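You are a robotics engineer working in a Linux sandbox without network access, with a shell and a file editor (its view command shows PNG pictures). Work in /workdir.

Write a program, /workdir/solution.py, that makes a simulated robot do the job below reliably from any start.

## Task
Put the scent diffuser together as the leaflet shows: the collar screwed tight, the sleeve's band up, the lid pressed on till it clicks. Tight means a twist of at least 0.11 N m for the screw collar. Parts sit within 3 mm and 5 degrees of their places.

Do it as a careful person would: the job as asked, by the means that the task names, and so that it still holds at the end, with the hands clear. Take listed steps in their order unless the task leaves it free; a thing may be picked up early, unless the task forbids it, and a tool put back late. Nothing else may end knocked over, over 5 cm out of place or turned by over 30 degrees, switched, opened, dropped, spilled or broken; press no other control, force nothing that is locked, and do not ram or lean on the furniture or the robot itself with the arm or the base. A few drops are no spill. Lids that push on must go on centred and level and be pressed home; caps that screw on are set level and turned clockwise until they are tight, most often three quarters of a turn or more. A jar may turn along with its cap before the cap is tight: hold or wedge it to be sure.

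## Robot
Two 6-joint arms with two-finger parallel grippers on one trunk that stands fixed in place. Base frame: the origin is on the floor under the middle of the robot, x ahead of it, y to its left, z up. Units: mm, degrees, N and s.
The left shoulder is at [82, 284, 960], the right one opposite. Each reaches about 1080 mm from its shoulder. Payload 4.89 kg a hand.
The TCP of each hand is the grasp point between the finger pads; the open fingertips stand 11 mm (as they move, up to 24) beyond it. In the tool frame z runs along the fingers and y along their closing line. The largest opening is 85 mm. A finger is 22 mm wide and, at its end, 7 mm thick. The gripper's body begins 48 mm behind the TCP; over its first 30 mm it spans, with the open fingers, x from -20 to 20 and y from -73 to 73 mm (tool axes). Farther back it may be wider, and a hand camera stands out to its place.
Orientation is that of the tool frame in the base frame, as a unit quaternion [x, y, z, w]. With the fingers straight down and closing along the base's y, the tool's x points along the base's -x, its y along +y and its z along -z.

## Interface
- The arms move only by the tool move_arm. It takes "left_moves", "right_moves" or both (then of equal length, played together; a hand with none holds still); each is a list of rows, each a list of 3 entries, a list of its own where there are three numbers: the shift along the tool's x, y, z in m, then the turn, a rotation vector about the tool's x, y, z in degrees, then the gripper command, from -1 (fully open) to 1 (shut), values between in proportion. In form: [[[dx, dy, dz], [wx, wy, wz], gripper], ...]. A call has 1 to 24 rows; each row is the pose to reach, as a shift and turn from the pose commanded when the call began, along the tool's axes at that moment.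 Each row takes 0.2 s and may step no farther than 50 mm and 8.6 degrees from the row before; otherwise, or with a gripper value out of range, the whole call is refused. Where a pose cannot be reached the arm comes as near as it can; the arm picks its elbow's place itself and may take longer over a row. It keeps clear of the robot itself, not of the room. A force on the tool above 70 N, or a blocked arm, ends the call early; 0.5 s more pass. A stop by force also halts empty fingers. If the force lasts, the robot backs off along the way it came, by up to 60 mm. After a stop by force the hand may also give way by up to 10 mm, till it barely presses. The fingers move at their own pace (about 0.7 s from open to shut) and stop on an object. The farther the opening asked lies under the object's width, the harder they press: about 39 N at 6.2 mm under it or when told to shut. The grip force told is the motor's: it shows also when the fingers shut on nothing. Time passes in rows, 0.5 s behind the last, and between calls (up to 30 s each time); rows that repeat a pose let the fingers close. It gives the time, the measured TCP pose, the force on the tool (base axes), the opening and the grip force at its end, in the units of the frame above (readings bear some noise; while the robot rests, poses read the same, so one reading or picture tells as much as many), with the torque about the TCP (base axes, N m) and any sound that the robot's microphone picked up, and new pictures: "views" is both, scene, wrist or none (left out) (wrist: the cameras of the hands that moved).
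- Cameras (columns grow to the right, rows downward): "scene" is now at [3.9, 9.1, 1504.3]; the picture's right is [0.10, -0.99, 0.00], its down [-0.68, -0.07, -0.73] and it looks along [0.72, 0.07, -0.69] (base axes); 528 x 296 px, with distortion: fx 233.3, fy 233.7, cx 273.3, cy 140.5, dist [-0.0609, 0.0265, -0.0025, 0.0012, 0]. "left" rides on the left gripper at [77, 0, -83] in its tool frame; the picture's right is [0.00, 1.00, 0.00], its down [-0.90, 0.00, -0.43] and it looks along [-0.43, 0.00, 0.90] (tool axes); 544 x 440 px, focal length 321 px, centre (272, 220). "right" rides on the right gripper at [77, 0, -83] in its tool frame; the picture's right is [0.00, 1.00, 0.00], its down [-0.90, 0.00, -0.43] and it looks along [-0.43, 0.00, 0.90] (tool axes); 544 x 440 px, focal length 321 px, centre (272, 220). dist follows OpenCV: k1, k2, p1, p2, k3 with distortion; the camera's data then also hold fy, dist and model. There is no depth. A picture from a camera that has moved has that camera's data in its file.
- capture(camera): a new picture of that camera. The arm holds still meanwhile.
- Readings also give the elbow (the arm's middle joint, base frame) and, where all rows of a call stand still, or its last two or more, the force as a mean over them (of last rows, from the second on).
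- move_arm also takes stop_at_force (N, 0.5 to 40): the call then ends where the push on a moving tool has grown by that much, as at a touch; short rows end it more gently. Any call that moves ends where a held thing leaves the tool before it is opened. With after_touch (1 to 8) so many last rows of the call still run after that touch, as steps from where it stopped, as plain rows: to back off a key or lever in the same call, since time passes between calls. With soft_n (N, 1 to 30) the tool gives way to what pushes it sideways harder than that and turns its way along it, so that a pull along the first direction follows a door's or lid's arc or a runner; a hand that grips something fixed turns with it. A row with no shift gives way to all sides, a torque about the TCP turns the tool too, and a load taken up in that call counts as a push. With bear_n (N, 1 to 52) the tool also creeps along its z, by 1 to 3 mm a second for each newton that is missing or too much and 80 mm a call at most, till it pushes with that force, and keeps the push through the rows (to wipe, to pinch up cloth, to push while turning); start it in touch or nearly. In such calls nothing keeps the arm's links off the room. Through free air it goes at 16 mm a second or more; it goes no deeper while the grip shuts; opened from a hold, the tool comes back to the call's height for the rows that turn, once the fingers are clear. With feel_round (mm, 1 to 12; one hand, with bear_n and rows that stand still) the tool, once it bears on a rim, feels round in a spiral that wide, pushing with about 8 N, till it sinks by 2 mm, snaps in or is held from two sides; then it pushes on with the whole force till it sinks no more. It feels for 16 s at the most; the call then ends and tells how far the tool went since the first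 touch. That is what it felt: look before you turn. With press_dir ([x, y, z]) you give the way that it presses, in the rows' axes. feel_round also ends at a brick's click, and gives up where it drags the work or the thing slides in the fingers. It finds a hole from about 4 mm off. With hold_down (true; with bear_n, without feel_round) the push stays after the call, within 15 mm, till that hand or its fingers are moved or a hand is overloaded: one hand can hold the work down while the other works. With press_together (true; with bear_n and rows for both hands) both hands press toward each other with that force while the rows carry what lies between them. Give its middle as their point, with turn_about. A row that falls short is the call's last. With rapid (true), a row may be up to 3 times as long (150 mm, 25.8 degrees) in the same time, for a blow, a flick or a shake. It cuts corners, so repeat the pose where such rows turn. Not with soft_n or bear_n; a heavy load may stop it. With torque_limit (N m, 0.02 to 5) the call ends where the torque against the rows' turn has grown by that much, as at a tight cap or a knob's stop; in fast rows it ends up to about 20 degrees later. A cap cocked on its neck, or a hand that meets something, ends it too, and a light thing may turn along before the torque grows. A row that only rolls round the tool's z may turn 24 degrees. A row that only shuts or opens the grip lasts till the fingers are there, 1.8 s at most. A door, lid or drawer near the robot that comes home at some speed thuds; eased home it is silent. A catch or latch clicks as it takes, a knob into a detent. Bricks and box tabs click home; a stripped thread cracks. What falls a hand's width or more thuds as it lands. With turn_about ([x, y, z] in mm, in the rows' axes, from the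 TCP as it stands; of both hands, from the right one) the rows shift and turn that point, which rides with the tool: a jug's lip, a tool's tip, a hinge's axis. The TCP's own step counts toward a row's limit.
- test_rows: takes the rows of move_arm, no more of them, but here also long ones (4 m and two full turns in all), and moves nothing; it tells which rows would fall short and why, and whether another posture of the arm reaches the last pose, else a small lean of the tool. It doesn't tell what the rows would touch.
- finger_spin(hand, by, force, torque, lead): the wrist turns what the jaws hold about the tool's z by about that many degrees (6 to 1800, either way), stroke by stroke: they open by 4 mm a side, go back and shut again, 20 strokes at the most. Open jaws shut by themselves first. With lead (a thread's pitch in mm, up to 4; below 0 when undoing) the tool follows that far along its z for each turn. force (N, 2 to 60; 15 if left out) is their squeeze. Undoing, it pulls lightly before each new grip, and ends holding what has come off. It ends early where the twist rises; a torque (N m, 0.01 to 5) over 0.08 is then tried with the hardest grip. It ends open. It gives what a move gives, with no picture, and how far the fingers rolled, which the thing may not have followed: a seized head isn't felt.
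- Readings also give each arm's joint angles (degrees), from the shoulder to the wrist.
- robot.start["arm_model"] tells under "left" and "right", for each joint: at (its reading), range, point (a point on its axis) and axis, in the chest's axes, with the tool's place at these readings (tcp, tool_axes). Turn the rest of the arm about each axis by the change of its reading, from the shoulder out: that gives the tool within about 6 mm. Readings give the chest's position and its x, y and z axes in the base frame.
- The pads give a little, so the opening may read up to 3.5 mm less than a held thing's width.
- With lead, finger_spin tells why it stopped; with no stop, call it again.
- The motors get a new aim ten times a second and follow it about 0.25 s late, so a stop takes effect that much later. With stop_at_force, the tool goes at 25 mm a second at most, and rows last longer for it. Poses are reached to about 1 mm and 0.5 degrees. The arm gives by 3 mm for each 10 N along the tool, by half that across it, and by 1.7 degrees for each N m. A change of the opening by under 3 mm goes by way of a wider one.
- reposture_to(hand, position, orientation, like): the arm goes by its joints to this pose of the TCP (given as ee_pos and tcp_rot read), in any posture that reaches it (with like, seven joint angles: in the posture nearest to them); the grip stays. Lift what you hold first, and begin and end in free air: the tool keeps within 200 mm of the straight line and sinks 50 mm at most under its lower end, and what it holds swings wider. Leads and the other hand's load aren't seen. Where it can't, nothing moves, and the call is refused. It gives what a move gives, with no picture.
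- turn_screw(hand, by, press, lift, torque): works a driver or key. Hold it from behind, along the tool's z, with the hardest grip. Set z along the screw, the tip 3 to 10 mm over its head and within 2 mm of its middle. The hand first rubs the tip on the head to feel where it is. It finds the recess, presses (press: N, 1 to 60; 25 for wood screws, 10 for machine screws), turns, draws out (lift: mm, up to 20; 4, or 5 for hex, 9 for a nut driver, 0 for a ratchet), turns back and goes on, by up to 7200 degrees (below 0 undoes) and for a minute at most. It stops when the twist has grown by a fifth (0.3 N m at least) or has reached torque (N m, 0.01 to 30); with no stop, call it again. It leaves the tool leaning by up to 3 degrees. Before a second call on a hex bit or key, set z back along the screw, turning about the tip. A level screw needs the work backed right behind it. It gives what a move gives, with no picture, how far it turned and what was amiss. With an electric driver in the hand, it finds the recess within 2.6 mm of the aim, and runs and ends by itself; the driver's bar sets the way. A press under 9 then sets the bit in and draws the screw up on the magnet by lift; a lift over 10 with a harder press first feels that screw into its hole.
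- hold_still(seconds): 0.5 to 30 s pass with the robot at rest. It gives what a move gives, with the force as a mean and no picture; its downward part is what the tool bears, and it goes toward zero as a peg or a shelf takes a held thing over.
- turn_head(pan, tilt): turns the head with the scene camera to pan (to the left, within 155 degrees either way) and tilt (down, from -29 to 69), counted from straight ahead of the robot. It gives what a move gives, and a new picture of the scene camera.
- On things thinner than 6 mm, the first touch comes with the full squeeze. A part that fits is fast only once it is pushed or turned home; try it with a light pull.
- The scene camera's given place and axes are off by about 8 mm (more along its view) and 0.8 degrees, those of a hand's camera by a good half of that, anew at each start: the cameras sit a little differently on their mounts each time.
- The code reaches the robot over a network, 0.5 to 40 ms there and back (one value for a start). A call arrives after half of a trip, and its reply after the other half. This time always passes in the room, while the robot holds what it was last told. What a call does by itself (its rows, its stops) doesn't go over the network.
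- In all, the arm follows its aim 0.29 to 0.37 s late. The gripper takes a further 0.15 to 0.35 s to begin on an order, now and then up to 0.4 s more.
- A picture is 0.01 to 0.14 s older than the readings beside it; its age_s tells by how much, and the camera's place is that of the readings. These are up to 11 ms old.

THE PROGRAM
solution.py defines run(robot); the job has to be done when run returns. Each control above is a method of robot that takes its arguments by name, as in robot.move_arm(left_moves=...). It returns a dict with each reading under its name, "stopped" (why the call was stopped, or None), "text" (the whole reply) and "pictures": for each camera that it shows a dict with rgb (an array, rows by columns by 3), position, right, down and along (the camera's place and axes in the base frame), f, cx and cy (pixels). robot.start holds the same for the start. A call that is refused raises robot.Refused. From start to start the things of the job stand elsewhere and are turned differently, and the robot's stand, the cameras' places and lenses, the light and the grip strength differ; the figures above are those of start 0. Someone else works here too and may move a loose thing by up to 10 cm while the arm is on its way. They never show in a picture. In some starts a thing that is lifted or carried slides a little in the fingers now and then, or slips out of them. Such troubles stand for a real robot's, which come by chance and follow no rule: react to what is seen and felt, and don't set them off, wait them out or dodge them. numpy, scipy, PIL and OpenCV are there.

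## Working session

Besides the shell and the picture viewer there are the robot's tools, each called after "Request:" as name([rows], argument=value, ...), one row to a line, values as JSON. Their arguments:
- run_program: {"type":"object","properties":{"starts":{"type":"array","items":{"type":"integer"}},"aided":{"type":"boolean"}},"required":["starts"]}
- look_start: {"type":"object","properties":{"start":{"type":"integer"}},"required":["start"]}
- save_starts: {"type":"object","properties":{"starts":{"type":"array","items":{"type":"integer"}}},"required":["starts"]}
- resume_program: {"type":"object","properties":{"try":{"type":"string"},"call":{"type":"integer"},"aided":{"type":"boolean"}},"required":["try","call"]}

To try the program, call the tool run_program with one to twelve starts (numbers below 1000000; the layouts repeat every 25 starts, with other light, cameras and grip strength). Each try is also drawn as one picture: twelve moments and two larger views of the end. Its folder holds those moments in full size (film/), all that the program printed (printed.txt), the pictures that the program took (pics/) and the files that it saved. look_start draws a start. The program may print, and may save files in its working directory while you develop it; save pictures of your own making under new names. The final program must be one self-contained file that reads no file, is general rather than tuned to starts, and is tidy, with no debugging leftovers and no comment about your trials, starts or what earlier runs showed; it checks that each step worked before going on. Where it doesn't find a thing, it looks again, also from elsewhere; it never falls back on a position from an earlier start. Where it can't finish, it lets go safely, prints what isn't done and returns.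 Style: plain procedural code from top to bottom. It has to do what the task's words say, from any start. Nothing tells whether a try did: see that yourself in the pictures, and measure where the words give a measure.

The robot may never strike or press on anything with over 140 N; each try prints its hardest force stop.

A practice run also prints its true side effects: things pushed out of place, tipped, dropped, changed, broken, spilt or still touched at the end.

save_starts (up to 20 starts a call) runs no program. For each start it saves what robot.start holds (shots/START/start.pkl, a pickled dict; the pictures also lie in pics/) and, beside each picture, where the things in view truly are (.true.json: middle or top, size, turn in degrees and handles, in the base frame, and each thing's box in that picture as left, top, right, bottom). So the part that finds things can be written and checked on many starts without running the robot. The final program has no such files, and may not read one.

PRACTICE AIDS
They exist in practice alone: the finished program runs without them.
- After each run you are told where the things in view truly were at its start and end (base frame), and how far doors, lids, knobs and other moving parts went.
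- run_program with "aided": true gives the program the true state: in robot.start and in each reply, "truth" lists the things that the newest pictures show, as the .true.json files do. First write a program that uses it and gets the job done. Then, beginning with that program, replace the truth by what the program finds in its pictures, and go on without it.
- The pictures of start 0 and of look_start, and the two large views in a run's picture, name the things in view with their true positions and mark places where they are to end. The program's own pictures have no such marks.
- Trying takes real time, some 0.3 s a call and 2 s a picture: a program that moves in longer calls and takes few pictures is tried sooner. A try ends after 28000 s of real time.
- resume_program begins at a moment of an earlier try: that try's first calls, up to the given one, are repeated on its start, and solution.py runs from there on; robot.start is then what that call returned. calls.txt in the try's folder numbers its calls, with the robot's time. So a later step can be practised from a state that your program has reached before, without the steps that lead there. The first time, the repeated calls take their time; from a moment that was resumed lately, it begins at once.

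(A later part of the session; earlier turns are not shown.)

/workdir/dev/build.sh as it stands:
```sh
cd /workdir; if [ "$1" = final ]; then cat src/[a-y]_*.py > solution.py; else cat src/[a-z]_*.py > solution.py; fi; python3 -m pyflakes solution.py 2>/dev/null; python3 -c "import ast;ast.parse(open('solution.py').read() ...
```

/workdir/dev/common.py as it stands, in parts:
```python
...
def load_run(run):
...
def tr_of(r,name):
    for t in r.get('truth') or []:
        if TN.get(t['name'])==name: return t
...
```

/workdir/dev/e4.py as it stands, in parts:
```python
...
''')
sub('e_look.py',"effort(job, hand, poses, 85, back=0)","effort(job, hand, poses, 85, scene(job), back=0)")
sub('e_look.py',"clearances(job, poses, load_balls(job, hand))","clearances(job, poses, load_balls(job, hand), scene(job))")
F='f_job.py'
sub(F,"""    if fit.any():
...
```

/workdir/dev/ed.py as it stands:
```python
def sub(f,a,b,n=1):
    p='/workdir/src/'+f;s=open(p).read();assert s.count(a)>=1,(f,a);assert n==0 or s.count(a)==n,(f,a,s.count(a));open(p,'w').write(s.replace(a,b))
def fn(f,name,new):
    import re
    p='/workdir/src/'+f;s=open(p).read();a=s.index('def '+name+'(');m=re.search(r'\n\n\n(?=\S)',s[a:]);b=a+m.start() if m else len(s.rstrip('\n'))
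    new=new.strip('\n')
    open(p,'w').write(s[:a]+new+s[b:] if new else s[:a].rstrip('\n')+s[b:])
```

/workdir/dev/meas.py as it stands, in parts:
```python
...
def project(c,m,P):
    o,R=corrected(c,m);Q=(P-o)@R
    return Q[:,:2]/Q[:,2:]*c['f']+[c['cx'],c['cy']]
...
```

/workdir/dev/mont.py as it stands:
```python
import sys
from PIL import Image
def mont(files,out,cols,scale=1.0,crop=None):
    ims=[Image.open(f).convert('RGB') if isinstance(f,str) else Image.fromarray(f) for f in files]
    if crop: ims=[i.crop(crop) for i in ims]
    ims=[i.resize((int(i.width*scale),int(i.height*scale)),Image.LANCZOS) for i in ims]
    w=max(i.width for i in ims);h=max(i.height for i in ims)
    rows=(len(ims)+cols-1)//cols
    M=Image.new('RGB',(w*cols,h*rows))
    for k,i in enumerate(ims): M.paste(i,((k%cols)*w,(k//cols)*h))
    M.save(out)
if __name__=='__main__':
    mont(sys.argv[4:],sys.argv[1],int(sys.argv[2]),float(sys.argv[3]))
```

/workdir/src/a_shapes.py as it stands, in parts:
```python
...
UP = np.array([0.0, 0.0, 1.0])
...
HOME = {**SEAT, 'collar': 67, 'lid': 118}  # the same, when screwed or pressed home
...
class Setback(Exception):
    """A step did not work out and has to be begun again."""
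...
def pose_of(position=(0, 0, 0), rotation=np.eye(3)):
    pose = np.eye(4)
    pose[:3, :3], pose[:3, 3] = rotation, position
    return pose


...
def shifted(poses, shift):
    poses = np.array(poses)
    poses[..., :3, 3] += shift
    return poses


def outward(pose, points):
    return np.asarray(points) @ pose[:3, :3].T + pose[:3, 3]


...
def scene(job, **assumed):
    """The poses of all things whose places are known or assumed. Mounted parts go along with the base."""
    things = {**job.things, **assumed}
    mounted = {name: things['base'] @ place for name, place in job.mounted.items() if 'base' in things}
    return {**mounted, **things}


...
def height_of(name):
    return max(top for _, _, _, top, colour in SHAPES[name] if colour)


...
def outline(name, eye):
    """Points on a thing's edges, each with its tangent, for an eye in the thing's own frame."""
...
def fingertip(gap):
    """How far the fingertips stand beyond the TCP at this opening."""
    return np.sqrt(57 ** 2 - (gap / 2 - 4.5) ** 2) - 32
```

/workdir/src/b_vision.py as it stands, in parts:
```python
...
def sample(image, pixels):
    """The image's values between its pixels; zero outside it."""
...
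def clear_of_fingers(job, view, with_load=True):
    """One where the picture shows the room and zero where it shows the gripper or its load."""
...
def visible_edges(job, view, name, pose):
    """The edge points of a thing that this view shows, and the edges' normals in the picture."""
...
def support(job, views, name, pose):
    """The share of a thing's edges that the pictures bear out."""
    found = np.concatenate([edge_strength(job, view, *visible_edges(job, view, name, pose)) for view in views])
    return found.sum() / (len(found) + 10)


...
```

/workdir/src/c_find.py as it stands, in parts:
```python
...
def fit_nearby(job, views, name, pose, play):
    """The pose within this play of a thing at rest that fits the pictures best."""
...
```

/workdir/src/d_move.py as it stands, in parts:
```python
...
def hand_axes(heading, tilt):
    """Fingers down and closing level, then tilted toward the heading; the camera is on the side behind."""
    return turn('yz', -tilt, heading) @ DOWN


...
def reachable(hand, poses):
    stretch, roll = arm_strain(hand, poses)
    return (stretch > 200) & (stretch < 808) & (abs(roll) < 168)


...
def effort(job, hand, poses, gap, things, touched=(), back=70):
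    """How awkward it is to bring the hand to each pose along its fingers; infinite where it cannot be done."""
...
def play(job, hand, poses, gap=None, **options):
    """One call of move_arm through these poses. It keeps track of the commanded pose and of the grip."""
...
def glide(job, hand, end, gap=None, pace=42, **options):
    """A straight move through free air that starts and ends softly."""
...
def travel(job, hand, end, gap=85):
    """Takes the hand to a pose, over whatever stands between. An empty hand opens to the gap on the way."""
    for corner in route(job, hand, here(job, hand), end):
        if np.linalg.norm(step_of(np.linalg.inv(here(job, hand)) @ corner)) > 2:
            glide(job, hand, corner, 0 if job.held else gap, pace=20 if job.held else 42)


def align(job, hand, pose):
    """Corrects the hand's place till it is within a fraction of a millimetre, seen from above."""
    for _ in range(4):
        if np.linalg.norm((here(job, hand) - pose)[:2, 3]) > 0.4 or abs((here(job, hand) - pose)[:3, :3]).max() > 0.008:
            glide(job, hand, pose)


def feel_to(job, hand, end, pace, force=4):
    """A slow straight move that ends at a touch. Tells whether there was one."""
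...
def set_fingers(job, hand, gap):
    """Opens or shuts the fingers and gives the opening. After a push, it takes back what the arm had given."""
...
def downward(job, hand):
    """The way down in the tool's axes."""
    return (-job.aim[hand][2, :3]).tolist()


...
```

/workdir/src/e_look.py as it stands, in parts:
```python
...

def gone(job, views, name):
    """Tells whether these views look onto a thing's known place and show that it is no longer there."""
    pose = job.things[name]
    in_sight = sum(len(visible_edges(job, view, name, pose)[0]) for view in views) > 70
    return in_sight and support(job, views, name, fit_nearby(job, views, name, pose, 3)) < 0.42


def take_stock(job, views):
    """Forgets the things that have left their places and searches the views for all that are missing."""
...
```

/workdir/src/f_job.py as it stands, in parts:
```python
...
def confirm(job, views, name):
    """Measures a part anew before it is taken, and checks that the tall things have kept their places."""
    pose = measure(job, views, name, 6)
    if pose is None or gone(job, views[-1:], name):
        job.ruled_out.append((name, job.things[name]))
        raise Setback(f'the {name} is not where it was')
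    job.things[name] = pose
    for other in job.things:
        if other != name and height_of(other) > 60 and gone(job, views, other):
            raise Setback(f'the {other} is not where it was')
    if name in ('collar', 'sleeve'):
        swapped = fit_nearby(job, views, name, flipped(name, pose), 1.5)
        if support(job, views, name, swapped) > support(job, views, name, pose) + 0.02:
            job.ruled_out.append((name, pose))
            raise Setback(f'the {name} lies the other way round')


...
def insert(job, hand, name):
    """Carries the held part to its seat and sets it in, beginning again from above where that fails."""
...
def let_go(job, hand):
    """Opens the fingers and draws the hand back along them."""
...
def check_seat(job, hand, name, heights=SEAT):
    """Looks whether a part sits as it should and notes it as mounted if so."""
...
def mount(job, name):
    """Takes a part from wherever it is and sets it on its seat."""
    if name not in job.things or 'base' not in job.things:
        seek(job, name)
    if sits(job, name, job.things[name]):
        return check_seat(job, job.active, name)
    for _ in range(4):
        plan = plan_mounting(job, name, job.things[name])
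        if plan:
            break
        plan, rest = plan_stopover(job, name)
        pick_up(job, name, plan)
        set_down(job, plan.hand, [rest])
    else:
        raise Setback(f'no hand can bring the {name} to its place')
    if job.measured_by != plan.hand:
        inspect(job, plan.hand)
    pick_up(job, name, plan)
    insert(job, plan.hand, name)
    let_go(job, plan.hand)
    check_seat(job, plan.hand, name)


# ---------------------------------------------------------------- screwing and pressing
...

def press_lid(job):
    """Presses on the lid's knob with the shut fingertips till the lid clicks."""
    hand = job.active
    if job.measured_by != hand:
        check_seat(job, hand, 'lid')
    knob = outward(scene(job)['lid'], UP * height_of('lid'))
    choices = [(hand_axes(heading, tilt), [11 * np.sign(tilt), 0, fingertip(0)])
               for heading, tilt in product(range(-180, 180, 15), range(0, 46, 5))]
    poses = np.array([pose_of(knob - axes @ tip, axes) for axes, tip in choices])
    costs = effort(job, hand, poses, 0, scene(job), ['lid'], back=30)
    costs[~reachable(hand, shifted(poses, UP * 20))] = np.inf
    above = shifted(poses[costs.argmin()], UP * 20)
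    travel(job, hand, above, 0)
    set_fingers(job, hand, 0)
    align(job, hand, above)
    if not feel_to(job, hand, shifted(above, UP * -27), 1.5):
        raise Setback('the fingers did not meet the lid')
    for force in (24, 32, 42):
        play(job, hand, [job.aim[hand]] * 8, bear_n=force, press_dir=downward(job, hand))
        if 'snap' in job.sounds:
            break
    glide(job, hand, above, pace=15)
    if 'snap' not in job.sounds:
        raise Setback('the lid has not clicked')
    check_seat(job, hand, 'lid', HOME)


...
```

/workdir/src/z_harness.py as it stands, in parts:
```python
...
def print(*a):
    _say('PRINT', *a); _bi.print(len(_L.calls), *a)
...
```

View /workdir/dev/o.png

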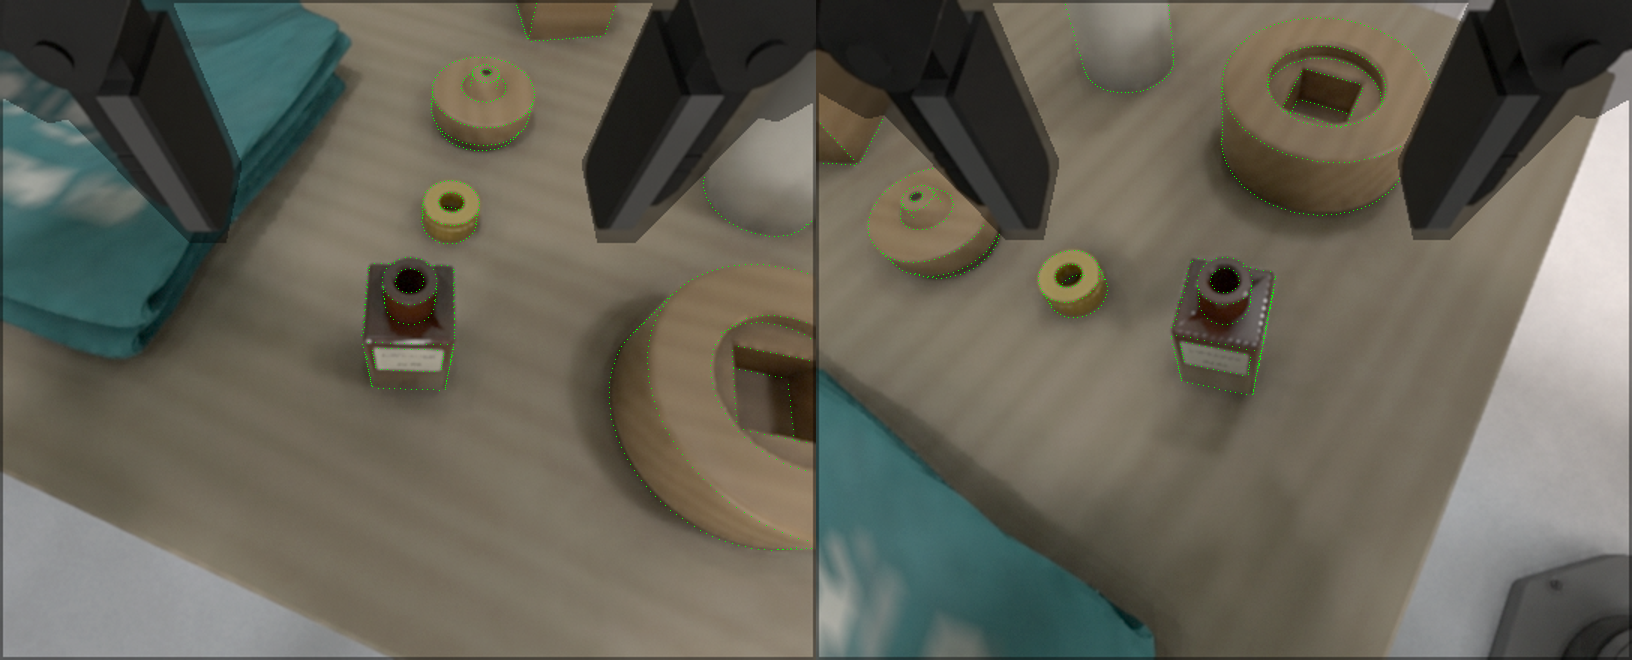

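```bash
cd /workdir && cat > dev/tmp.py <<'E'
exec(open('dev/common.py').read())
for run,a,b in (('018_start38',301,316),('018_start36',222,235),('018_start35',260,273),('015_start27',0,0)):
    R=load_run(run)
    if not a:
        a=[i for i,c in enumerate(R.calls,1) if c[2].get('heard')=='snap'][0]-3;b=a+14
    print(run)
    for i in range(a,min(b,len(R.calls))+1):
        n,k,r,st=R.calls[i-1];h='left' if 'left_moves' in k else 'right';t=tr_of(r,'lid');s=tr_of(r,'sleeve')
        print(i,len(k[h+'_moves']),r[h+'_ee_pos'],r[h+'_force'],r[h+'_finger_gap'],r.get('heard'),t and (t['centre'],t['foot_top_z'],t['tilt']),s and s['foot_top_z'],k.get('bear_n'),(r['stopped'] or '')[:70])
print(t)
E
python3 dev/tmp.py
```

```text
018_start38
301 2 [677.8, -48.1, 897.3] [-0.1, 0.8, -0.9] 55.0 None ([678.0, -48.0, 882.0], [868.0, 897.0], 0) [770.0, 865.0] None 
302 2 [679.2, -47.3, 898.6] [-0.4, -0.8, -0.1] 55.0 None ([679.0, -47.0, 884.0], [869.0, 898.0], 0) [770.0, 865.0] None 
303 13 [678.1, -47.9, 888.9] [0.6, 1.1, 0.4] 55.0 None ([678.0, -48.0, 874.0], [859.0, 888.0], 0) [770.0, 865.0] None stopped in row 11 (right hand): the force on the tool changed by as mu
304 2 [678.0, -47.9, 888.9] [0.1, 0.2, -0.9] 68.8 snap ([678.0, -48.0, 874.0], [859.0, 888.0], 0) [770.0, 865.0] None 
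305 8 [678.8, -47.9, 959.9] [0.1, 0.3, 0.3] 68.8 None ([678.0, -48.0, 874.0], [859.0, 888.0], 0) [770.0, 865.0] None 
306 9 [662.2, -42.3, 926.8] [-0.3, 0.2, 0.2] 85.0 None ([678.0, -48.0, 874.0], [859.0, 888.0], 0) [770.0, 865.0] None 
307 1 [662.3, -42.2, 926.8] [-0.2, 0.2, 0.1] 85.0 None ([678.0, -48.0, 874.0], [859.0, 888.0], 0) [770.0, 865.0] None 
308 15 [670.3, -64.5, 927.5] [-0.3, -0.4, 0.5] 85.0 None ([678.0, -48.0, 874.0], [859.0, 888.0], 0) [770.0, 865.0] None 
309 1 [670.8, -64.5, 927.5] [0.2, -0.1, -0.7] 85.0 None ([678.0, -48.0, 874.0], [859.0, 888.0], 0) [770.0, 865.0] None 
310 10 [678.3, -48.8, 934.7] [0.1, -0.4, 0.6] 0.0 None ([678.0, -48.0, 874.0], [859.0, 888.0], 0) [770.0, 865.0] None 
311 2 [678.3, -48.8, 934.8] [-0.1, 0.7, 0.9] 0.0 None ([678.0, -48.0, 874.0], [859.0, 888.0], 0) [770.0, 865.0] None 
312 19 [678.0, -48.9, 912.3] [0.3, 0.1, 0.8] 0.0 None ([678.0, -48.0, 874.0], [859.0, 888.0], 0) [770.0, 865.0] None stopped in row 17 (right hand): the force on the tool changed by as mu
313 8 [678.3, -48.8, 912.1] [-4.3, -2.3, 23.6] 0.0 None ([679.0, -48.0, 874.0], [859.0, 888.0], 0) [770.0, 865.0] 24 
314 6 [678.7, -50.2, 921.6] [-0.4, 0.0, -0.6] 0.0 None ([679.0, -48.0, 874.0], [859.0, 888.0], 0) [770.0, 865.0] None 
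315 5 [678.4, -49.3, 938.3] [0.7, -0.8, 2.0] 85.3 None ([679.0, -48.0, 874.0], [859.0, 888.0], 0) [770.0, 865.0] None 
316 9 [661.3, -42.3, 938.9] [-0.2, -0.4, 0.6] 85.3 None ([679.0, -48.0, 874.0], [859.0, 888.0], 0) [770.0, 865.0] None 
018_start36
222 1 [759.8, -45.8, 898.9] [-0.3, 0.4, 0.3] 54.8 None ([759.0, -46.0, 883.0], [868.0, 898.0], 1) [770.0, 865.0] None 
223 13 [759.9, -46.3, 889.8] [0.4, -0.3, 0.2] 54.8 None ([759.0, -47.0, 874.0], [859.0, 889.0], 1) [770.0, 865.0] None stopped in row 11 (right hand): the force on the tool changed by as mu
224 2 [760.0, -45.5, 889.9] [-0.2, -0.4, 0.3] 68.7 None ([759.0, -47.0, 874.0], [859.0, 888.0], 0) [770.0, 865.0] None 
225 8 [759.8, -45.5, 959.3] [0.1, -0.1, -0.2] 68.7 None ([759.0, -47.0, 874.0], [859.0, 888.0], 0) [770.0, 865.0] None 
226 8 [750.8, -61.4, 927.7] [-0.2, 0.1, -0.7] 85.0 None ([759.0, -47.0, 874.0], [859.0, 888.0], 0) [770.0, 865.0] None 
227 1 [750.7, -61.3, 927.7] [0.5, -0.8, -0.5] 85.0 None ([759.0, -47.0, 874.0], [859.0, 888.0], 0) [770.0, 865.0] None 
228 15 [743.0, -40.0, 928.0] [0.4, -0.4, -0.2] 85.0 None ([759.0, -47.0, 874.0], [859.0, 888.0], 0) [770.0, 865.0] None 
229 1 [743.0, -40.1, 928.0] [-0.1, -0.2, 0.1] 85.0 None ([759.0, -47.0, 874.0], [859.0, 888.0], 0) [770.0, 865.0] None 
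230 9 [759.1, -46.0, 933.7] [0.3, -0.6, -0.5] 0.0 None ([759.0, -47.0, 874.0], [859.0, 888.0], 0) [770.0, 865.0] None 
231 2 [759.0, -46.0, 933.9] [0.1, -0.6, -0.4] 0.0 None ([759.0, -47.0, 874.0], [859.0, 888.0], 0) [770.0, 865.0] None 
232 18 [758.9, -45.8, 912.2] [0.3, 0.0, 1.0] 0.0 None ([759.0, -47.0, 874.0], [859.0, 888.0], 0) [770.0, 865.0] None stopped in row 18 (right hand): the force on the tool changed by as mu
233 8 [759.1, -45.7, 910.6] [-4.2, -2.1, 24.2] 0.0 snap ([759.0, -47.0, 873.0], [858.0, 887.0], 0) [770.0, 865.0] 24 
234 6 [758.7, -45.8, 921.1] [0.4, 0.3, 0.9] 0.0 None ([759.0, -47.0, 873.0], [858.0, 887.0], 0) [770.0, 865.0] None 
235 5 [758.7, -45.7, 939.8] [0.0, 0.2, 1.0] 85.6 None ([759.0, -47.0, 873.0], [858.0, 887.0], 0) [770.0, 865.0] None 
018_start35
260 9 [757.2, -114.4, 927.8] [0.6, -0.1, 0.6] 85.4 None ([772.0, -123.0, 874.0], [859.0, 888.0], 0) [770.0, 865.0] None 
261 1 [757.1, -114.4, 927.8] [0.7, 0.1, -1.1] 85.4 None ([772.0, -123.0, 874.0], [859.0, 888.0], 0) [770.0, 865.0] None 
262 15 [762.5, -136.1, 927.1] [0.0, 0.5, 0.4] 85.4 None ([772.0, -123.0, 874.0], [859.0, 888.0], 0) [770.0, 865.0] None 
263 1 [762.5, -136.0, 927.1] [0.4, -0.4, 0.0] 85.4 None ([772.0, -123.0, 874.0], [859.0, 888.0], 0) [770.0, 865.0] None 
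264 9 [771.7, -122.7, 933.3] [-0.9, -0.3, 0.1] 0.1 None ([772.0, -123.0, 874.0], [859.0, 888.0], 0) [770.0, 865.0] None 
265 2 [771.7, -122.8, 933.4] [-0.3, -0.1, -0.6] 0.1 None ([772.0, -123.0, 874.0], [859.0, 888.0], 0) [770.0, 865.0] None 
266 2 [772.7, -123.0, 933.3] [-0.6, 0.7, 0.2] 0.1 None ([772.0, -123.0, 874.0], [859.0, 888.0], 0) [770.0, 865.0] None 
267 2 [772.5, -122.1, 932.4] [0.8, 0.7, -0.4] 0.1 None ([772.0, -123.0, 874.0], [859.0, 888.0], 0) [770.0, 865.0] None 
268 2 [772.4, -121.9, 932.8] [0.2, 0.0, 0.1] 0.1 None ([772.0, -123.0, 874.0], [859.0, 888.0], 0) [770.0, 865.0] None 
269 2 [771.4, -122.9, 933.5] [-0.6, 0.5, 0.0] 0.1 None ([772.0, -123.0, 874.0], [859.0, 888.0], 0) [770.0, 865.0] None 
270 19 [772.3, -122.6, 912.1] [-0.4, 1.1, 0.9] 0.1 None ([772.0, -123.0, 874.0], [859.0, 888.0], 0) [770.0, 865.0] None stopped in row 18 (right hand): the force on the tool changed by as mu
271 8 [772.6, -122.4, 910.9] [-5.1, -1.7, 23.3] 0.1 snap ([772.0, -123.0, 873.0], [858.0, 887.0], 0) [770.0, 865.0] 24 
272 6 [772.4, -122.3, 922.0] [-1.1, -0.4, -0.4] 0.1 None ([772.0, -123.0, 873.0], [858.0, 887.0], 0) [770.0, 865.0] None 
273 5 [772.5, -123.1, 936.8] [0.3, 0.2, 1.5] 85.1 None ([772.0, -123.0, 873.0], [858.0, 887.0], 0) [770.0, 865.0] None Traceback (most recent call last):
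  File "/workdir/dev/tmp.py", line 3, in <module>
    R=load_run(run)
  File "<string>", line 46, in load_run
KeyError: (564.2, 276.2, 1133.9)
```

```bash
cd /workdir && cat > solution.py <<'E'
import numpy as np
def run(robot):
    h='right'
    def show(tag,r):
        T={t['name']:t for t in r.get('truth') or []}
        print(tag,r[h+'_ee_pos'],r[h+'_force'],r[h+'_finger_gap'],[(T[n]['foot_top_z'],T[n]['tilt']) if n in T else None for n in ('diffuser lid','diffuser sleeve')],(r['stopped'] or '')[:40],r.get('heard',''))
        return r
    def mv(tag,dz,g,n=2,**k): return show(tag,robot.move_arm(right_moves=[[[0,0,dz*(i+1)/n/1000],[0,0,0],g] for i in range(n)],**k))
    show('start',robot.start)
    show('still',robot.hold_still(seconds=2))
    mv('open',0,1-2*69/85)
    show('still',robot.hold_still(seconds=2))
    mv('shut',0,1)
    for _ in range(3): mv('up',-2,1,4)
    for _ in range(3): mv('down',2,1,4)
    for f in (10,20,30,40): mv('press%d'%f,0,1,8,bear_n=f)
    mv('open',0,1-2*69/85)
E
```

```text
(no output)
```

Request:
resume_program(try="018_start38", call=303, aided=true)

```text
start 38: the program ran to its end; ended at 670 s after 15 calls; force stops 0; side effects: none; picture: runs/019_start38/film.png
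truly, at the start (base frame, mm): diffuser base middle [678.0, -47.0, 759.0], turned -44.0 degrees; square flask middle [701.0, 115.0, 773.0], turned 17.0 degrees; mist nozzle middle [828.0, -43.0, 782.0], turned 146.0 degrees; diffuser sleeve middle [727.0, -166.0, 787.0], turned -136.0 degrees; screw collar middle [744.0, 64.0, 747.0], turned 86.0 degrees; diffuser lid middle [563.0, -96.0, 754.0], turned -167.0 degrees; face cloth middle [549.0, -495.0, 853.0], its own corners [[551.0, -316.0, 853.0], [376.0, -485.0, 854.0], [545.0, -664.0, 853.0], [720.0, -495.0, 854.0]], 100% lying open; small spray bottle middle [733.0, -634.0, 962.0], turned -135.0 degrees; drying block middle [828.0, -43.0, 765.0], turned -124.0 degrees; folded teal t-shirt middle [904.0, 160.0, 771.0], turned -134.0 degrees
truly, at the end (base frame, mm): diffuser base middle [679.0, -47.0, 759.0], turned -44.0 degrees; square flask middle [680.0, -47.0, 783.0], turned 45.0 degrees; mist nozzle middle [679.0, -47.0, 808.0], turned 145.0 degrees; diffuser sleeve middle [679.0, -48.0, 817.0], turned -137.0 degrees; screw collar middle [680.0, -47.0, 814.0], turned 47.0 degrees; diffuser lid middle [679.0, -48.0, 874.0], turned -163.0 degrees; drying block middle [828.0, -43.0, 765.0], turned -124.0 degrees; leaflet middle [983.0, -150.0, 873.0], turned -130.0 degrees; folded teal t-shirt middle [904.0, 160.0, 771.0], turned -134.0 degrees; folded teal t-shirt middle [905.0, 163.0, 750.0], turned -136.0 degrees
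start [678.0, -47.9, 889.0] [0.3, 1.2, 0.1] 55.3 [([859.0, 888.0], 0), ([770.0, 865.0], 0)] stopped in row 11 (right hand): the forc 
still [678.0, -47.8, 889.0] [-0.9, 1.4, 0.7] 55.3 [([859.0, 888.0], 0), ([770.0, 865.0], 0)]  
open [677.9, -47.8, 889.0] [-1.1, 0.8, -1.1] 68.8 [([859.0, 888.0], 0), ([770.0, 865.0], 0)]  snap
still [677.9, -47.8, 889.0] [0.1, 0.9, 0.4] 68.8 [([859.0, 888.0], 0), ([770.0, 865.0], 0)]  
shut [677.8, -47.8, 889.2] [-0.2, -1.0, 0.3] 55.2 [([859.0, 888.0], 0), ([770.0, 865.0], 0)]  
up [678.8, -47.9, 890.1] [0.2, -0.2, -0.7] 55.2 [([861.0, 890.0], 0), ([771.0, 866.0], 0)]  
up [678.5, -48.5, 892.1] [-0.4, 0.9, -0.9] 55.2 [([862.0, 891.0], 0), ([773.0, 868.0], 0)]  
up [679.1, -48.8, 894.0] [-0.7, 0.2, -2.4] 55.2 [([864.0, 894.0], 0), ([775.0, 870.0], 0)]  
down [679.0, -48.4, 892.1] [-0.8, 1.1, -0.8] 55.2 [([862.0, 891.0], 0), ([773.0, 868.0], 0)]  
down [678.9, -48.3, 890.6] [-1.1, 0.1, -1.2] 55.2 [([861.0, 890.0], 0), ([771.0, 867.0], 0)]  
down [678.7, -49.1, 889.1] [-0.8, 2.8, 0.6] 55.2 [([859.0, 889.0], 0), ([770.0, 866.0], 1)]  
press10 [679.1, -48.9, 889.0] [-4.0, 1.4, 11.0] 55.2 [([859.0, 889.0], 1), ([770.0, 866.0], 1)]  
press20 [678.9, -48.7, 888.9] [-5.7, 1.4, 20.2] 55.2 [([859.0, 889.0], 0), ([770.0, 865.0], 0)]  
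press30 [678.9, -48.4, 888.8] [-7.6, 0.0, 29.8] 55.2 [([859.0, 888.0], 0), ([770.0, 865.0], 0)]  
press40 [679.9, -48.2, 883.9] [-6.5, -1.5, 40.0] 55.9 [([859.0, 888.0], 0), ([770.0, 865.0], 0)]  
open [680.6, -48.4, 884.3] [0.7, -0.3, -0.6] 69.0 [([859.0, 888.0], 0), ([770.0, 865.0], 0)]  pop
```

Request:
resume_program(try="018_start36", call=223, aided=true)

```text
start 36: the program ran to its end; ended at 540 s after 15 calls; force stops 0; side effects: none; picture: runs/020_start36/film.png
truly, at the start (base frame, mm): diffuser base middle [760.0, -48.0, 759.0], turned 115.0 degrees; square flask middle [837.0, 84.0, 773.0], turned -153.0 degrees; mist nozzle middle [914.0, -58.0, 782.0], turned 140.0 degrees; diffuser sleeve middle [796.0, -182.0, 787.0], turned 145.0 degrees; screw collar middle [631.0, 54.0, 747.0], turned 73.0 degrees; diffuser lid middle [738.0, 136.0, 754.0], turned -4.0 degrees; face cloth middle [584.0, -459.0, 853.0], its own corners [[586.0, -281.0, 853.0], [411.0, -450.0, 854.0], [580.0, -628.0, 853.0], [755.0, -460.0, 854.0]], 100% lying open
truly, at the end (base frame, mm): diffuser base middle [760.0, -47.0, 759.0], turned 115.0 degrees; mist nozzle middle [760.0, -48.0, 808.0], turned 149.0 degrees; diffuser sleeve middle [760.0, -47.0, 817.0], turned 158.0 degrees; screw collar middle [760.0, -47.0, 814.0], turned -20.0 degrees; diffuser lid middle [760.0, -47.0, 873.0], turned -49.0 degrees; drying block middle [914.0, -57.0, 765.0], turned -130.0 degrees; leaflet middle [1030.0, -215.0, 873.0], turned -137.0 degrees; folded teal t-shirt middle [939.0, 195.0, 771.0], turned -134.0 degrees; folded teal t-shirt middle [940.0, 199.0, 750.0], turned -136.0 degrees
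start [760.1, -46.4, 890.0] [0.0, -0.5, 1.0] 54.7 [([859.0, 889.0], 1), ([770.0, 865.0], 0)] stopped in row 11 (right hand): the forc 
still [760.1, -46.5, 890.0] [-0.2, -0.4, 0.4] 54.7 [([859.0, 889.0], 1), ([770.0, 865.0], 0)]  
open [760.6, -45.4, 889.9] [0.4, 0.6, 0.5] 69.6 [([859.0, 888.0], 0), ([770.0, 865.0], 0)]  
still [760.6, -45.4, 889.9] [0.1, 0.1, 0.0] 69.6 [([859.0, 888.0], 0), ([770.0, 865.0], 0)]  
shut [760.7, -45.6, 889.9] [0.4, -0.6, -0.1] 54.8 [([859.0, 889.0], 0), ([770.0, 865.0], 0)]  
up [760.8, -45.5, 891.2] [0.9, -1.1, -0.7] 54.8 [([861.0, 890.0], 0), ([770.0, 865.0], 0)]  
up [760.0, -45.8, 893.3] [0.2, -0.5, 0.3] 54.8 [([863.0, 892.0], 0), ([770.0, 865.0], 0)]  
up [760.0, -45.6, 895.0] [0.2, 0.3, -0.5] 54.8 [([865.0, 894.0], 0), ([770.0, 865.0], 0)]  
down [759.9, -45.6, 893.9] [-0.2, 0.1, -1.4] 54.8 [([863.0, 893.0], 0), ([770.0, 865.0], 0)]  
down [760.1, -45.5, 891.4] [0.8, -0.1, -0.2] 54.8 [([861.0, 890.0], 0), ([770.0, 865.0], 0)]  
down [760.3, -45.5, 889.7] [0.0, -0.1, 1.6] 54.8 [([859.0, 889.0], 0), ([770.0, 865.0], 0)]  
press10 [761.2, -46.1, 888.3] [-0.2, -1.3, 8.7] 54.8 [([858.0, 887.0], 0), ([770.0, 865.0], 0)]  snap
press20 [761.5, -45.7, 884.5] [-1.0, -1.4, 18.1] 55.3 [([858.0, 887.0], 0), ([770.0, 865.0], 0)]  
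press30 [761.6, -45.5, 884.1] [-4.4, -2.7, 30.9] 55.3 [([858.0, 887.0], 0), ([770.0, 865.0], 0)]  
press40 [761.7, -45.3, 883.3] [-6.0, -1.7, 38.6] 55.4 [([858.0, 887.0], 0), ([770.0, 865.0], 0)]  
open [762.3, -45.5, 883.7] [-0.5, -0.1, 0.5] 69.5 [([858.0, 887.0], 0), ([770.0, 865.0], 0)]
```

```bash
cd /workdir && cat > solution.py <<'E'
import numpy as np
def run(robot):
    h='right'
    def show(tag,r):
        T={t['name']:t for t in r.get('truth') or []}
        print(tag,r[h+'_ee_pos'],r[h+'_force'],r[h+'_finger_gap'],[(T[n]['foot_top_z'],T[n]['tilt']) if n in T else None for n in ('diffuser lid','diffuser sleeve')],(r['stopped'] or '')[:40],r.get('heard',''))
        return r
    def mv(tag,dz,g,n=2,**k): return show(tag,robot.move_arm(right_moves=[[[0,0,dz*(i+1)/n/1000],[0,0,0],g] for i in range(n)],**k))
    show('start',robot.start)
    for f in (4,7,12): mv('press%d'%f,0,1,6,bear_n=f)
    mv('open',0,1-2*69/85)
    show('still',robot.hold_still(seconds=2))
E
```

```text
(no output)
```

Request:
resume_program(try="018_start38", call=303, aided=true)

```text
start 38: the program ran to its end; ended at 650 s after 5 calls; force stops 0; side effects: none; picture: runs/021_start38/film.png
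truly, at the start (base frame, mm): diffuser base middle [678.0, -47.0, 759.0], turned -44.0 degrees; square flask middle [701.0, 115.0, 773.0], turned 17.0 degrees; mist nozzle middle [828.0, -43.0, 782.0], turned 146.0 degrees; diffuser sleeve middle [727.0, -166.0, 787.0], turned -136.0 degrees; screw collar middle [744.0, 64.0, 747.0], turned 86.0 degrees; diffuser lid middle [563.0, -96.0, 754.0], turned -167.0 degrees; face cloth middle [549.0, -495.0, 853.0], its own corners [[551.0, -316.0, 853.0], [376.0, -485.0, 854.0], [545.0, -664.0, 853.0], [720.0, -495.0, 854.0]], 100% lying open; small spray bottle middle [733.0, -634.0, 962.0], turned -135.0 degrees; drying block middle [828.0, -43.0, 765.0], turned -124.0 degrees; folded teal t-shirt middle [904.0, 160.0, 771.0], turned -134.0 degrees
truly, at the end (base frame, mm): diffuser base middle [679.0, -47.0, 759.0], turned -44.0 degrees; diffuser sleeve middle [678.0, -47.0, 817.0], turned -137.0 degrees; diffuser lid middle [679.0, -47.0, 874.0], turned -163.0 degrees; drying block middle [828.0, -43.0, 765.0], turned -124.0 degrees; leaflet middle [983.0, -150.0, 873.0], turned -130.0 degrees; folded teal t-shirt middle [904.0, 160.0, 771.0], turned -134.0 degrees; folded teal t-shirt middle [905.0, 163.0, 750.0], turned -136.0 degrees
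start [678.0, -47.9, 889.0] [0.3, 1.2, 0.1] 55.3 [([859.0, 888.0], 0), ([770.0, 865.0], 0)] stopped in row 11 (right hand): the forc 
press4 [678.1, -47.8, 888.9] [-1.2, 0.9, 4.7] 55.3 [([859.0, 888.0], 0), ([770.0, 865.0], 0)]  
press7 [678.3, -47.6, 888.9] [-0.3, -0.6, 6.7] 55.3 [([859.0, 888.0], 0), ([770.0, 865.0], 0)]  
press12 [678.2, -47.5, 888.7] [-0.1, -1.1, 11.9] 55.3 [([859.0, 888.0], 0), ([770.0, 865.0], 0)]  
open [678.1, -47.6, 888.6] [0.0, 0.2, 0.3] 68.9 [([859.0, 888.0], 0), ([770.0, 865.0], 0)]  snap
still [678.1, -47.6, 888.6] [0.1, 0.2, 1.4] 68.9 [([859.0, 888.0], 0), ([770.0, 865.0], 0)]
```

```bash
cd /workdir && cat > solution.py <<'E'
import numpy as np
def run(robot):
    h='right'
    def show(tag,r):
        T={t['name']:t for t in r.get('truth') or []}
        print(tag,r[h+'_ee_pos'],r[h+'_force'],r[h+'_finger_gap'],[(T[n]['centre'],T[n]['foot_top_z'],T[n]['tilt']) if n in T else None for n in ('diffuser lid','diffuser sleeve')],(r['stopped'] or '')[:40],r.get('heard',''))
        return r
    def mv(tag,dz,g,n=2,**k): return show(tag,robot.move_arm(right_moves=[[[0,0,dz*(i+1)/n/1000],[0,0,0],g] for i in range(n)],**k))
    show('start',robot.start)
    for _ in range(4): mv('up',-1,1,3)
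    for _ in range(6): mv('down',0.8,1,4)
    for f in (7,12,16): mv('press%d'%f,0,1,6,bear_n=f)
    mv('open',0,1-2*69/85)
E
```

```text
(no output)
```

Request:
resume_program(try="018_start38", call=303, aided=true)

```text
start 38: the program ran to its end; ended at 662 s after 14 calls; force stops 0; side effects: none; picture: runs/022_start38/film.png
truly, at the start (base frame, mm): diffuser base middle [678.0, -47.0, 759.0], turned -44.0 degrees; square flask middle [701.0, 115.0, 773.0], turned 17.0 degrees; mist nozzle middle [828.0, -43.0, 782.0], turned 146.0 degrees; diffuser sleeve middle [727.0, -166.0, 787.0], turned -136.0 degrees; screw collar middle [744.0, 64.0, 747.0], turned 86.0 degrees; diffuser lid middle [563.0, -96.0, 754.0], turned -167.0 degrees; face cloth middle [549.0, -495.0, 853.0], its own corners [[551.0, -316.0, 853.0], [376.0, -485.0, 854.0], [545.0, -664.0, 853.0], [720.0, -495.0, 854.0]], 100% lying open; small spray bottle middle [733.0, -634.0, 962.0], turned -135.0 degrees; drying block middle [828.0, -43.0, 765.0], turned -124.0 degrees; folded teal t-shirt middle [904.0, 160.0, 771.0], turned -134.0 degrees
truly, at the end (base frame, mm): diffuser base middle [679.0, -47.0, 759.0], turned -44.0 degrees; diffuser sleeve middle [679.0, -48.0, 817.0], turned -137.0 degrees; diffuser lid middle [679.0, -48.0, 873.0], turned -163.0 degrees; drying block middle [828.0, -43.0, 765.0], turned -124.0 degrees; leaflet middle [983.0, -150.0, 873.0], turned -130.0 degrees; folded teal t-shirt middle [904.0, 160.0, 771.0], turned -134.0 degrees; folded teal t-shirt middle [905.0, 163.0, 750.0], turned -136.0 degrees
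start [678.0, -47.9, 889.0] [0.3, 1.2, 0.1] 55.3 [([678.0, -48.0, 874.0], [859.0, 888.0], 0), ([678.0, -47.0, 818.0], [770.0, 865.0], 0)] stopped in row 11 (right hand): the forc 
up [678.1, -47.7, 889.6] [-0.9, 1.1, 0.2] 55.3 [([678.0, -48.0, 875.0], [860.0, 889.0], 0), ([678.0, -47.0, 817.0], [770.0, 865.0], 0)]  
up [678.6, -48.1, 889.6] [-0.6, 0.6, -0.8] 55.3 [([679.0, -48.0, 875.0], [860.0, 889.0], 0), ([679.0, -47.0, 818.0], [770.0, 865.0], 0)]  
up [678.6, -48.0, 890.6] [-0.7, 0.4, -0.3] 55.3 [([679.0, -48.0, 876.0], [861.0, 890.0], 0), ([679.0, -47.0, 818.0], [770.0, 865.0], 0)]  
up [678.7, -48.2, 892.7] [0.3, -0.4, 0.4] 55.3 [([679.0, -48.0, 878.0], [863.0, 892.0], 0), ([678.0, -47.0, 817.0], [770.0, 865.0], 0)]  
down [678.3, -49.0, 892.6] [0.3, -0.2, -0.7] 55.3 [([679.0, -49.0, 878.0], [863.0, 892.0], 0), ([678.0, -48.0, 818.0], [770.0, 865.0], 0)]  
down [678.4, -48.4, 890.6] [-0.1, 0.2, -0.2] 55.3 [([679.0, -48.0, 876.0], [861.0, 890.0], 0), ([679.0, -48.0, 818.0], [770.0, 865.0], 0)]  
down [678.4, -48.4, 890.6] [-0.2, 0.7, 0.6] 55.3 [([679.0, -48.0, 876.0], [861.0, 890.0], 0), ([679.0, -48.0, 818.0], [770.0, 865.0], 0)]  
down [679.4, -49.1, 889.8] [-0.4, -0.3, -0.3] 55.3 [([680.0, -49.0, 875.0], [860.0, 889.0], 0), ([679.0, -48.0, 818.0], [770.0, 866.0], 1)]  
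down [679.5, -48.1, 889.5] [-0.7, 0.7, 0.1] 55.3 [([680.0, -48.0, 874.0], [860.0, 889.0], 0), ([679.0, -48.0, 818.0], [770.0, 866.0], 1)]  
down [678.8, -49.7, 889.5] [-0.1, 1.5, 2.9] 55.3 [([679.0, -50.0, 874.0], [860.0, 889.0], 0), ([679.0, -48.0, 818.0], [770.0, 866.0], 1)]  
press7 [678.6, -49.7, 889.1] [-0.5, 3.6, 6.8] 55.3 [([679.0, -50.0, 874.0], [859.0, 889.0], 0), ([679.0, -48.0, 818.0], [770.0, 866.0], 1)]  
press12 [678.8, -49.3, 888.8] [-2.0, 3.3, 11.2] 55.3 [([679.0, -49.0, 874.0], [859.0, 888.0], 0), ([679.0, -48.0, 818.0], [770.0, 866.0], 1)]  
press16 [678.5, -48.6, 887.8] [-3.8, 3.9, 15.7] 55.3 [([679.0, -48.0, 873.0], [858.0, 887.0], 0), ([679.0, -48.0, 818.0], [770.0, 865.0], 0)]  snap
open [678.5, -48.6, 887.9] [-0.6, -0.6, 0.0] 69.0 [([679.0, -48.0, 873.0], [858.0, 887.0], 0), ([679.0, -48.0, 817.0], [770.0, 865.0], 0)]
```

```bash
cd /workdir && python3 - <<'E'
import sys;sys.path.insert(0,'/workdir/dev')
from ed import *
fn('e_look.py','gone','''def gone(job, views, name):
    """Tells whether these views look onto a thing's known place and show that it is no longer there."""
    pose = job.things[name]
    points = outward(pose, outline(name, UP)[:, :3])
    views = [view for view in views if sample(clear_of_fingers(job, view), project(job, view, points)).mean() > 0.6]
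    in_sight = sum(len(visible_edges(job, view, name, pose)[0]) for view in views) > 70
    return in_sight and support(job, views, name, fit_nearby(job, views, name, pose, 3)) < 0.42
''')
sub('f_job.py',"if other != name and height_of(other) > 60 and gone(job, views, other):","if other != name and height_of(other) > 60 and job.setbacks < 3 and gone(job, views, other):")
sub('f_job.py','''    insert(job, plan.hand, name)
    let_go(job, plan.hand)
''','''    insert(job, plan.hand, name)
    if name == 'lid':
        press_till_click(job, plan.hand, (12, 17, 22))
    let_go(job, plan.hand)
''')
fn('f_job.py','press_lid','''def clicked(job):
    """Tells whether the lid has been heard to snap in, and not to pop out again."""
    return job.sounds.rfind('snap') > job.sounds.rfind('pop')


def press_till_click(job, hand, forces):
    for force in forces:
        if not clicked(job):
            play(job, hand, [job.aim[hand]] * 8, bear_n=force, press_dir=downward(job, hand))


def press_lid(job):
    """Unless the lid has clicked already, presses on its knob with the shut fingertips till it does."""
    if clicked(job):
        return
    hand = job.active
    if job.measured_by != hand:
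        check_seat(job, hand, 'lid')
    knob = outward(scene(job)['lid'], UP * height_of('lid'))
    choices = [(hand_axes(heading, tilt), [11 * np.sign(tilt), 0, fingertip(0)])
               for heading, tilt in product(range(-180, 180, 15), range(0, 46, 5))]
    poses = np.array([pose_of(knob - axes @ tip, axes) for axes, tip in choices])
    costs = effort(job, hand, poses, 0, scene(job), ['lid'], back=30)
    costs[~reachable(hand, shifted(poses, UP * 20))] = np.inf
    above = shifted(poses[costs.argmin()], UP * 20)
    travel(job, hand, above, 0)
    set_fingers(job, hand, 0)
    align(job, hand, above)
    if not feel_to(job, hand, shifted(above, UP * -27), 1.5):
        raise Setback('the fingers did not meet the lid')
    press_till_click(job, hand, (24, 32, 42))
    glide(job, hand, shifted(above, UP * 10), pace=15)
    if not clicked(job):
        raise Setback('the lid has not clicked')
    check_seat(job, hand, 'lid', HOME)
''')
E
sh dev/build.sh
```

```text
1443 solution.py
```

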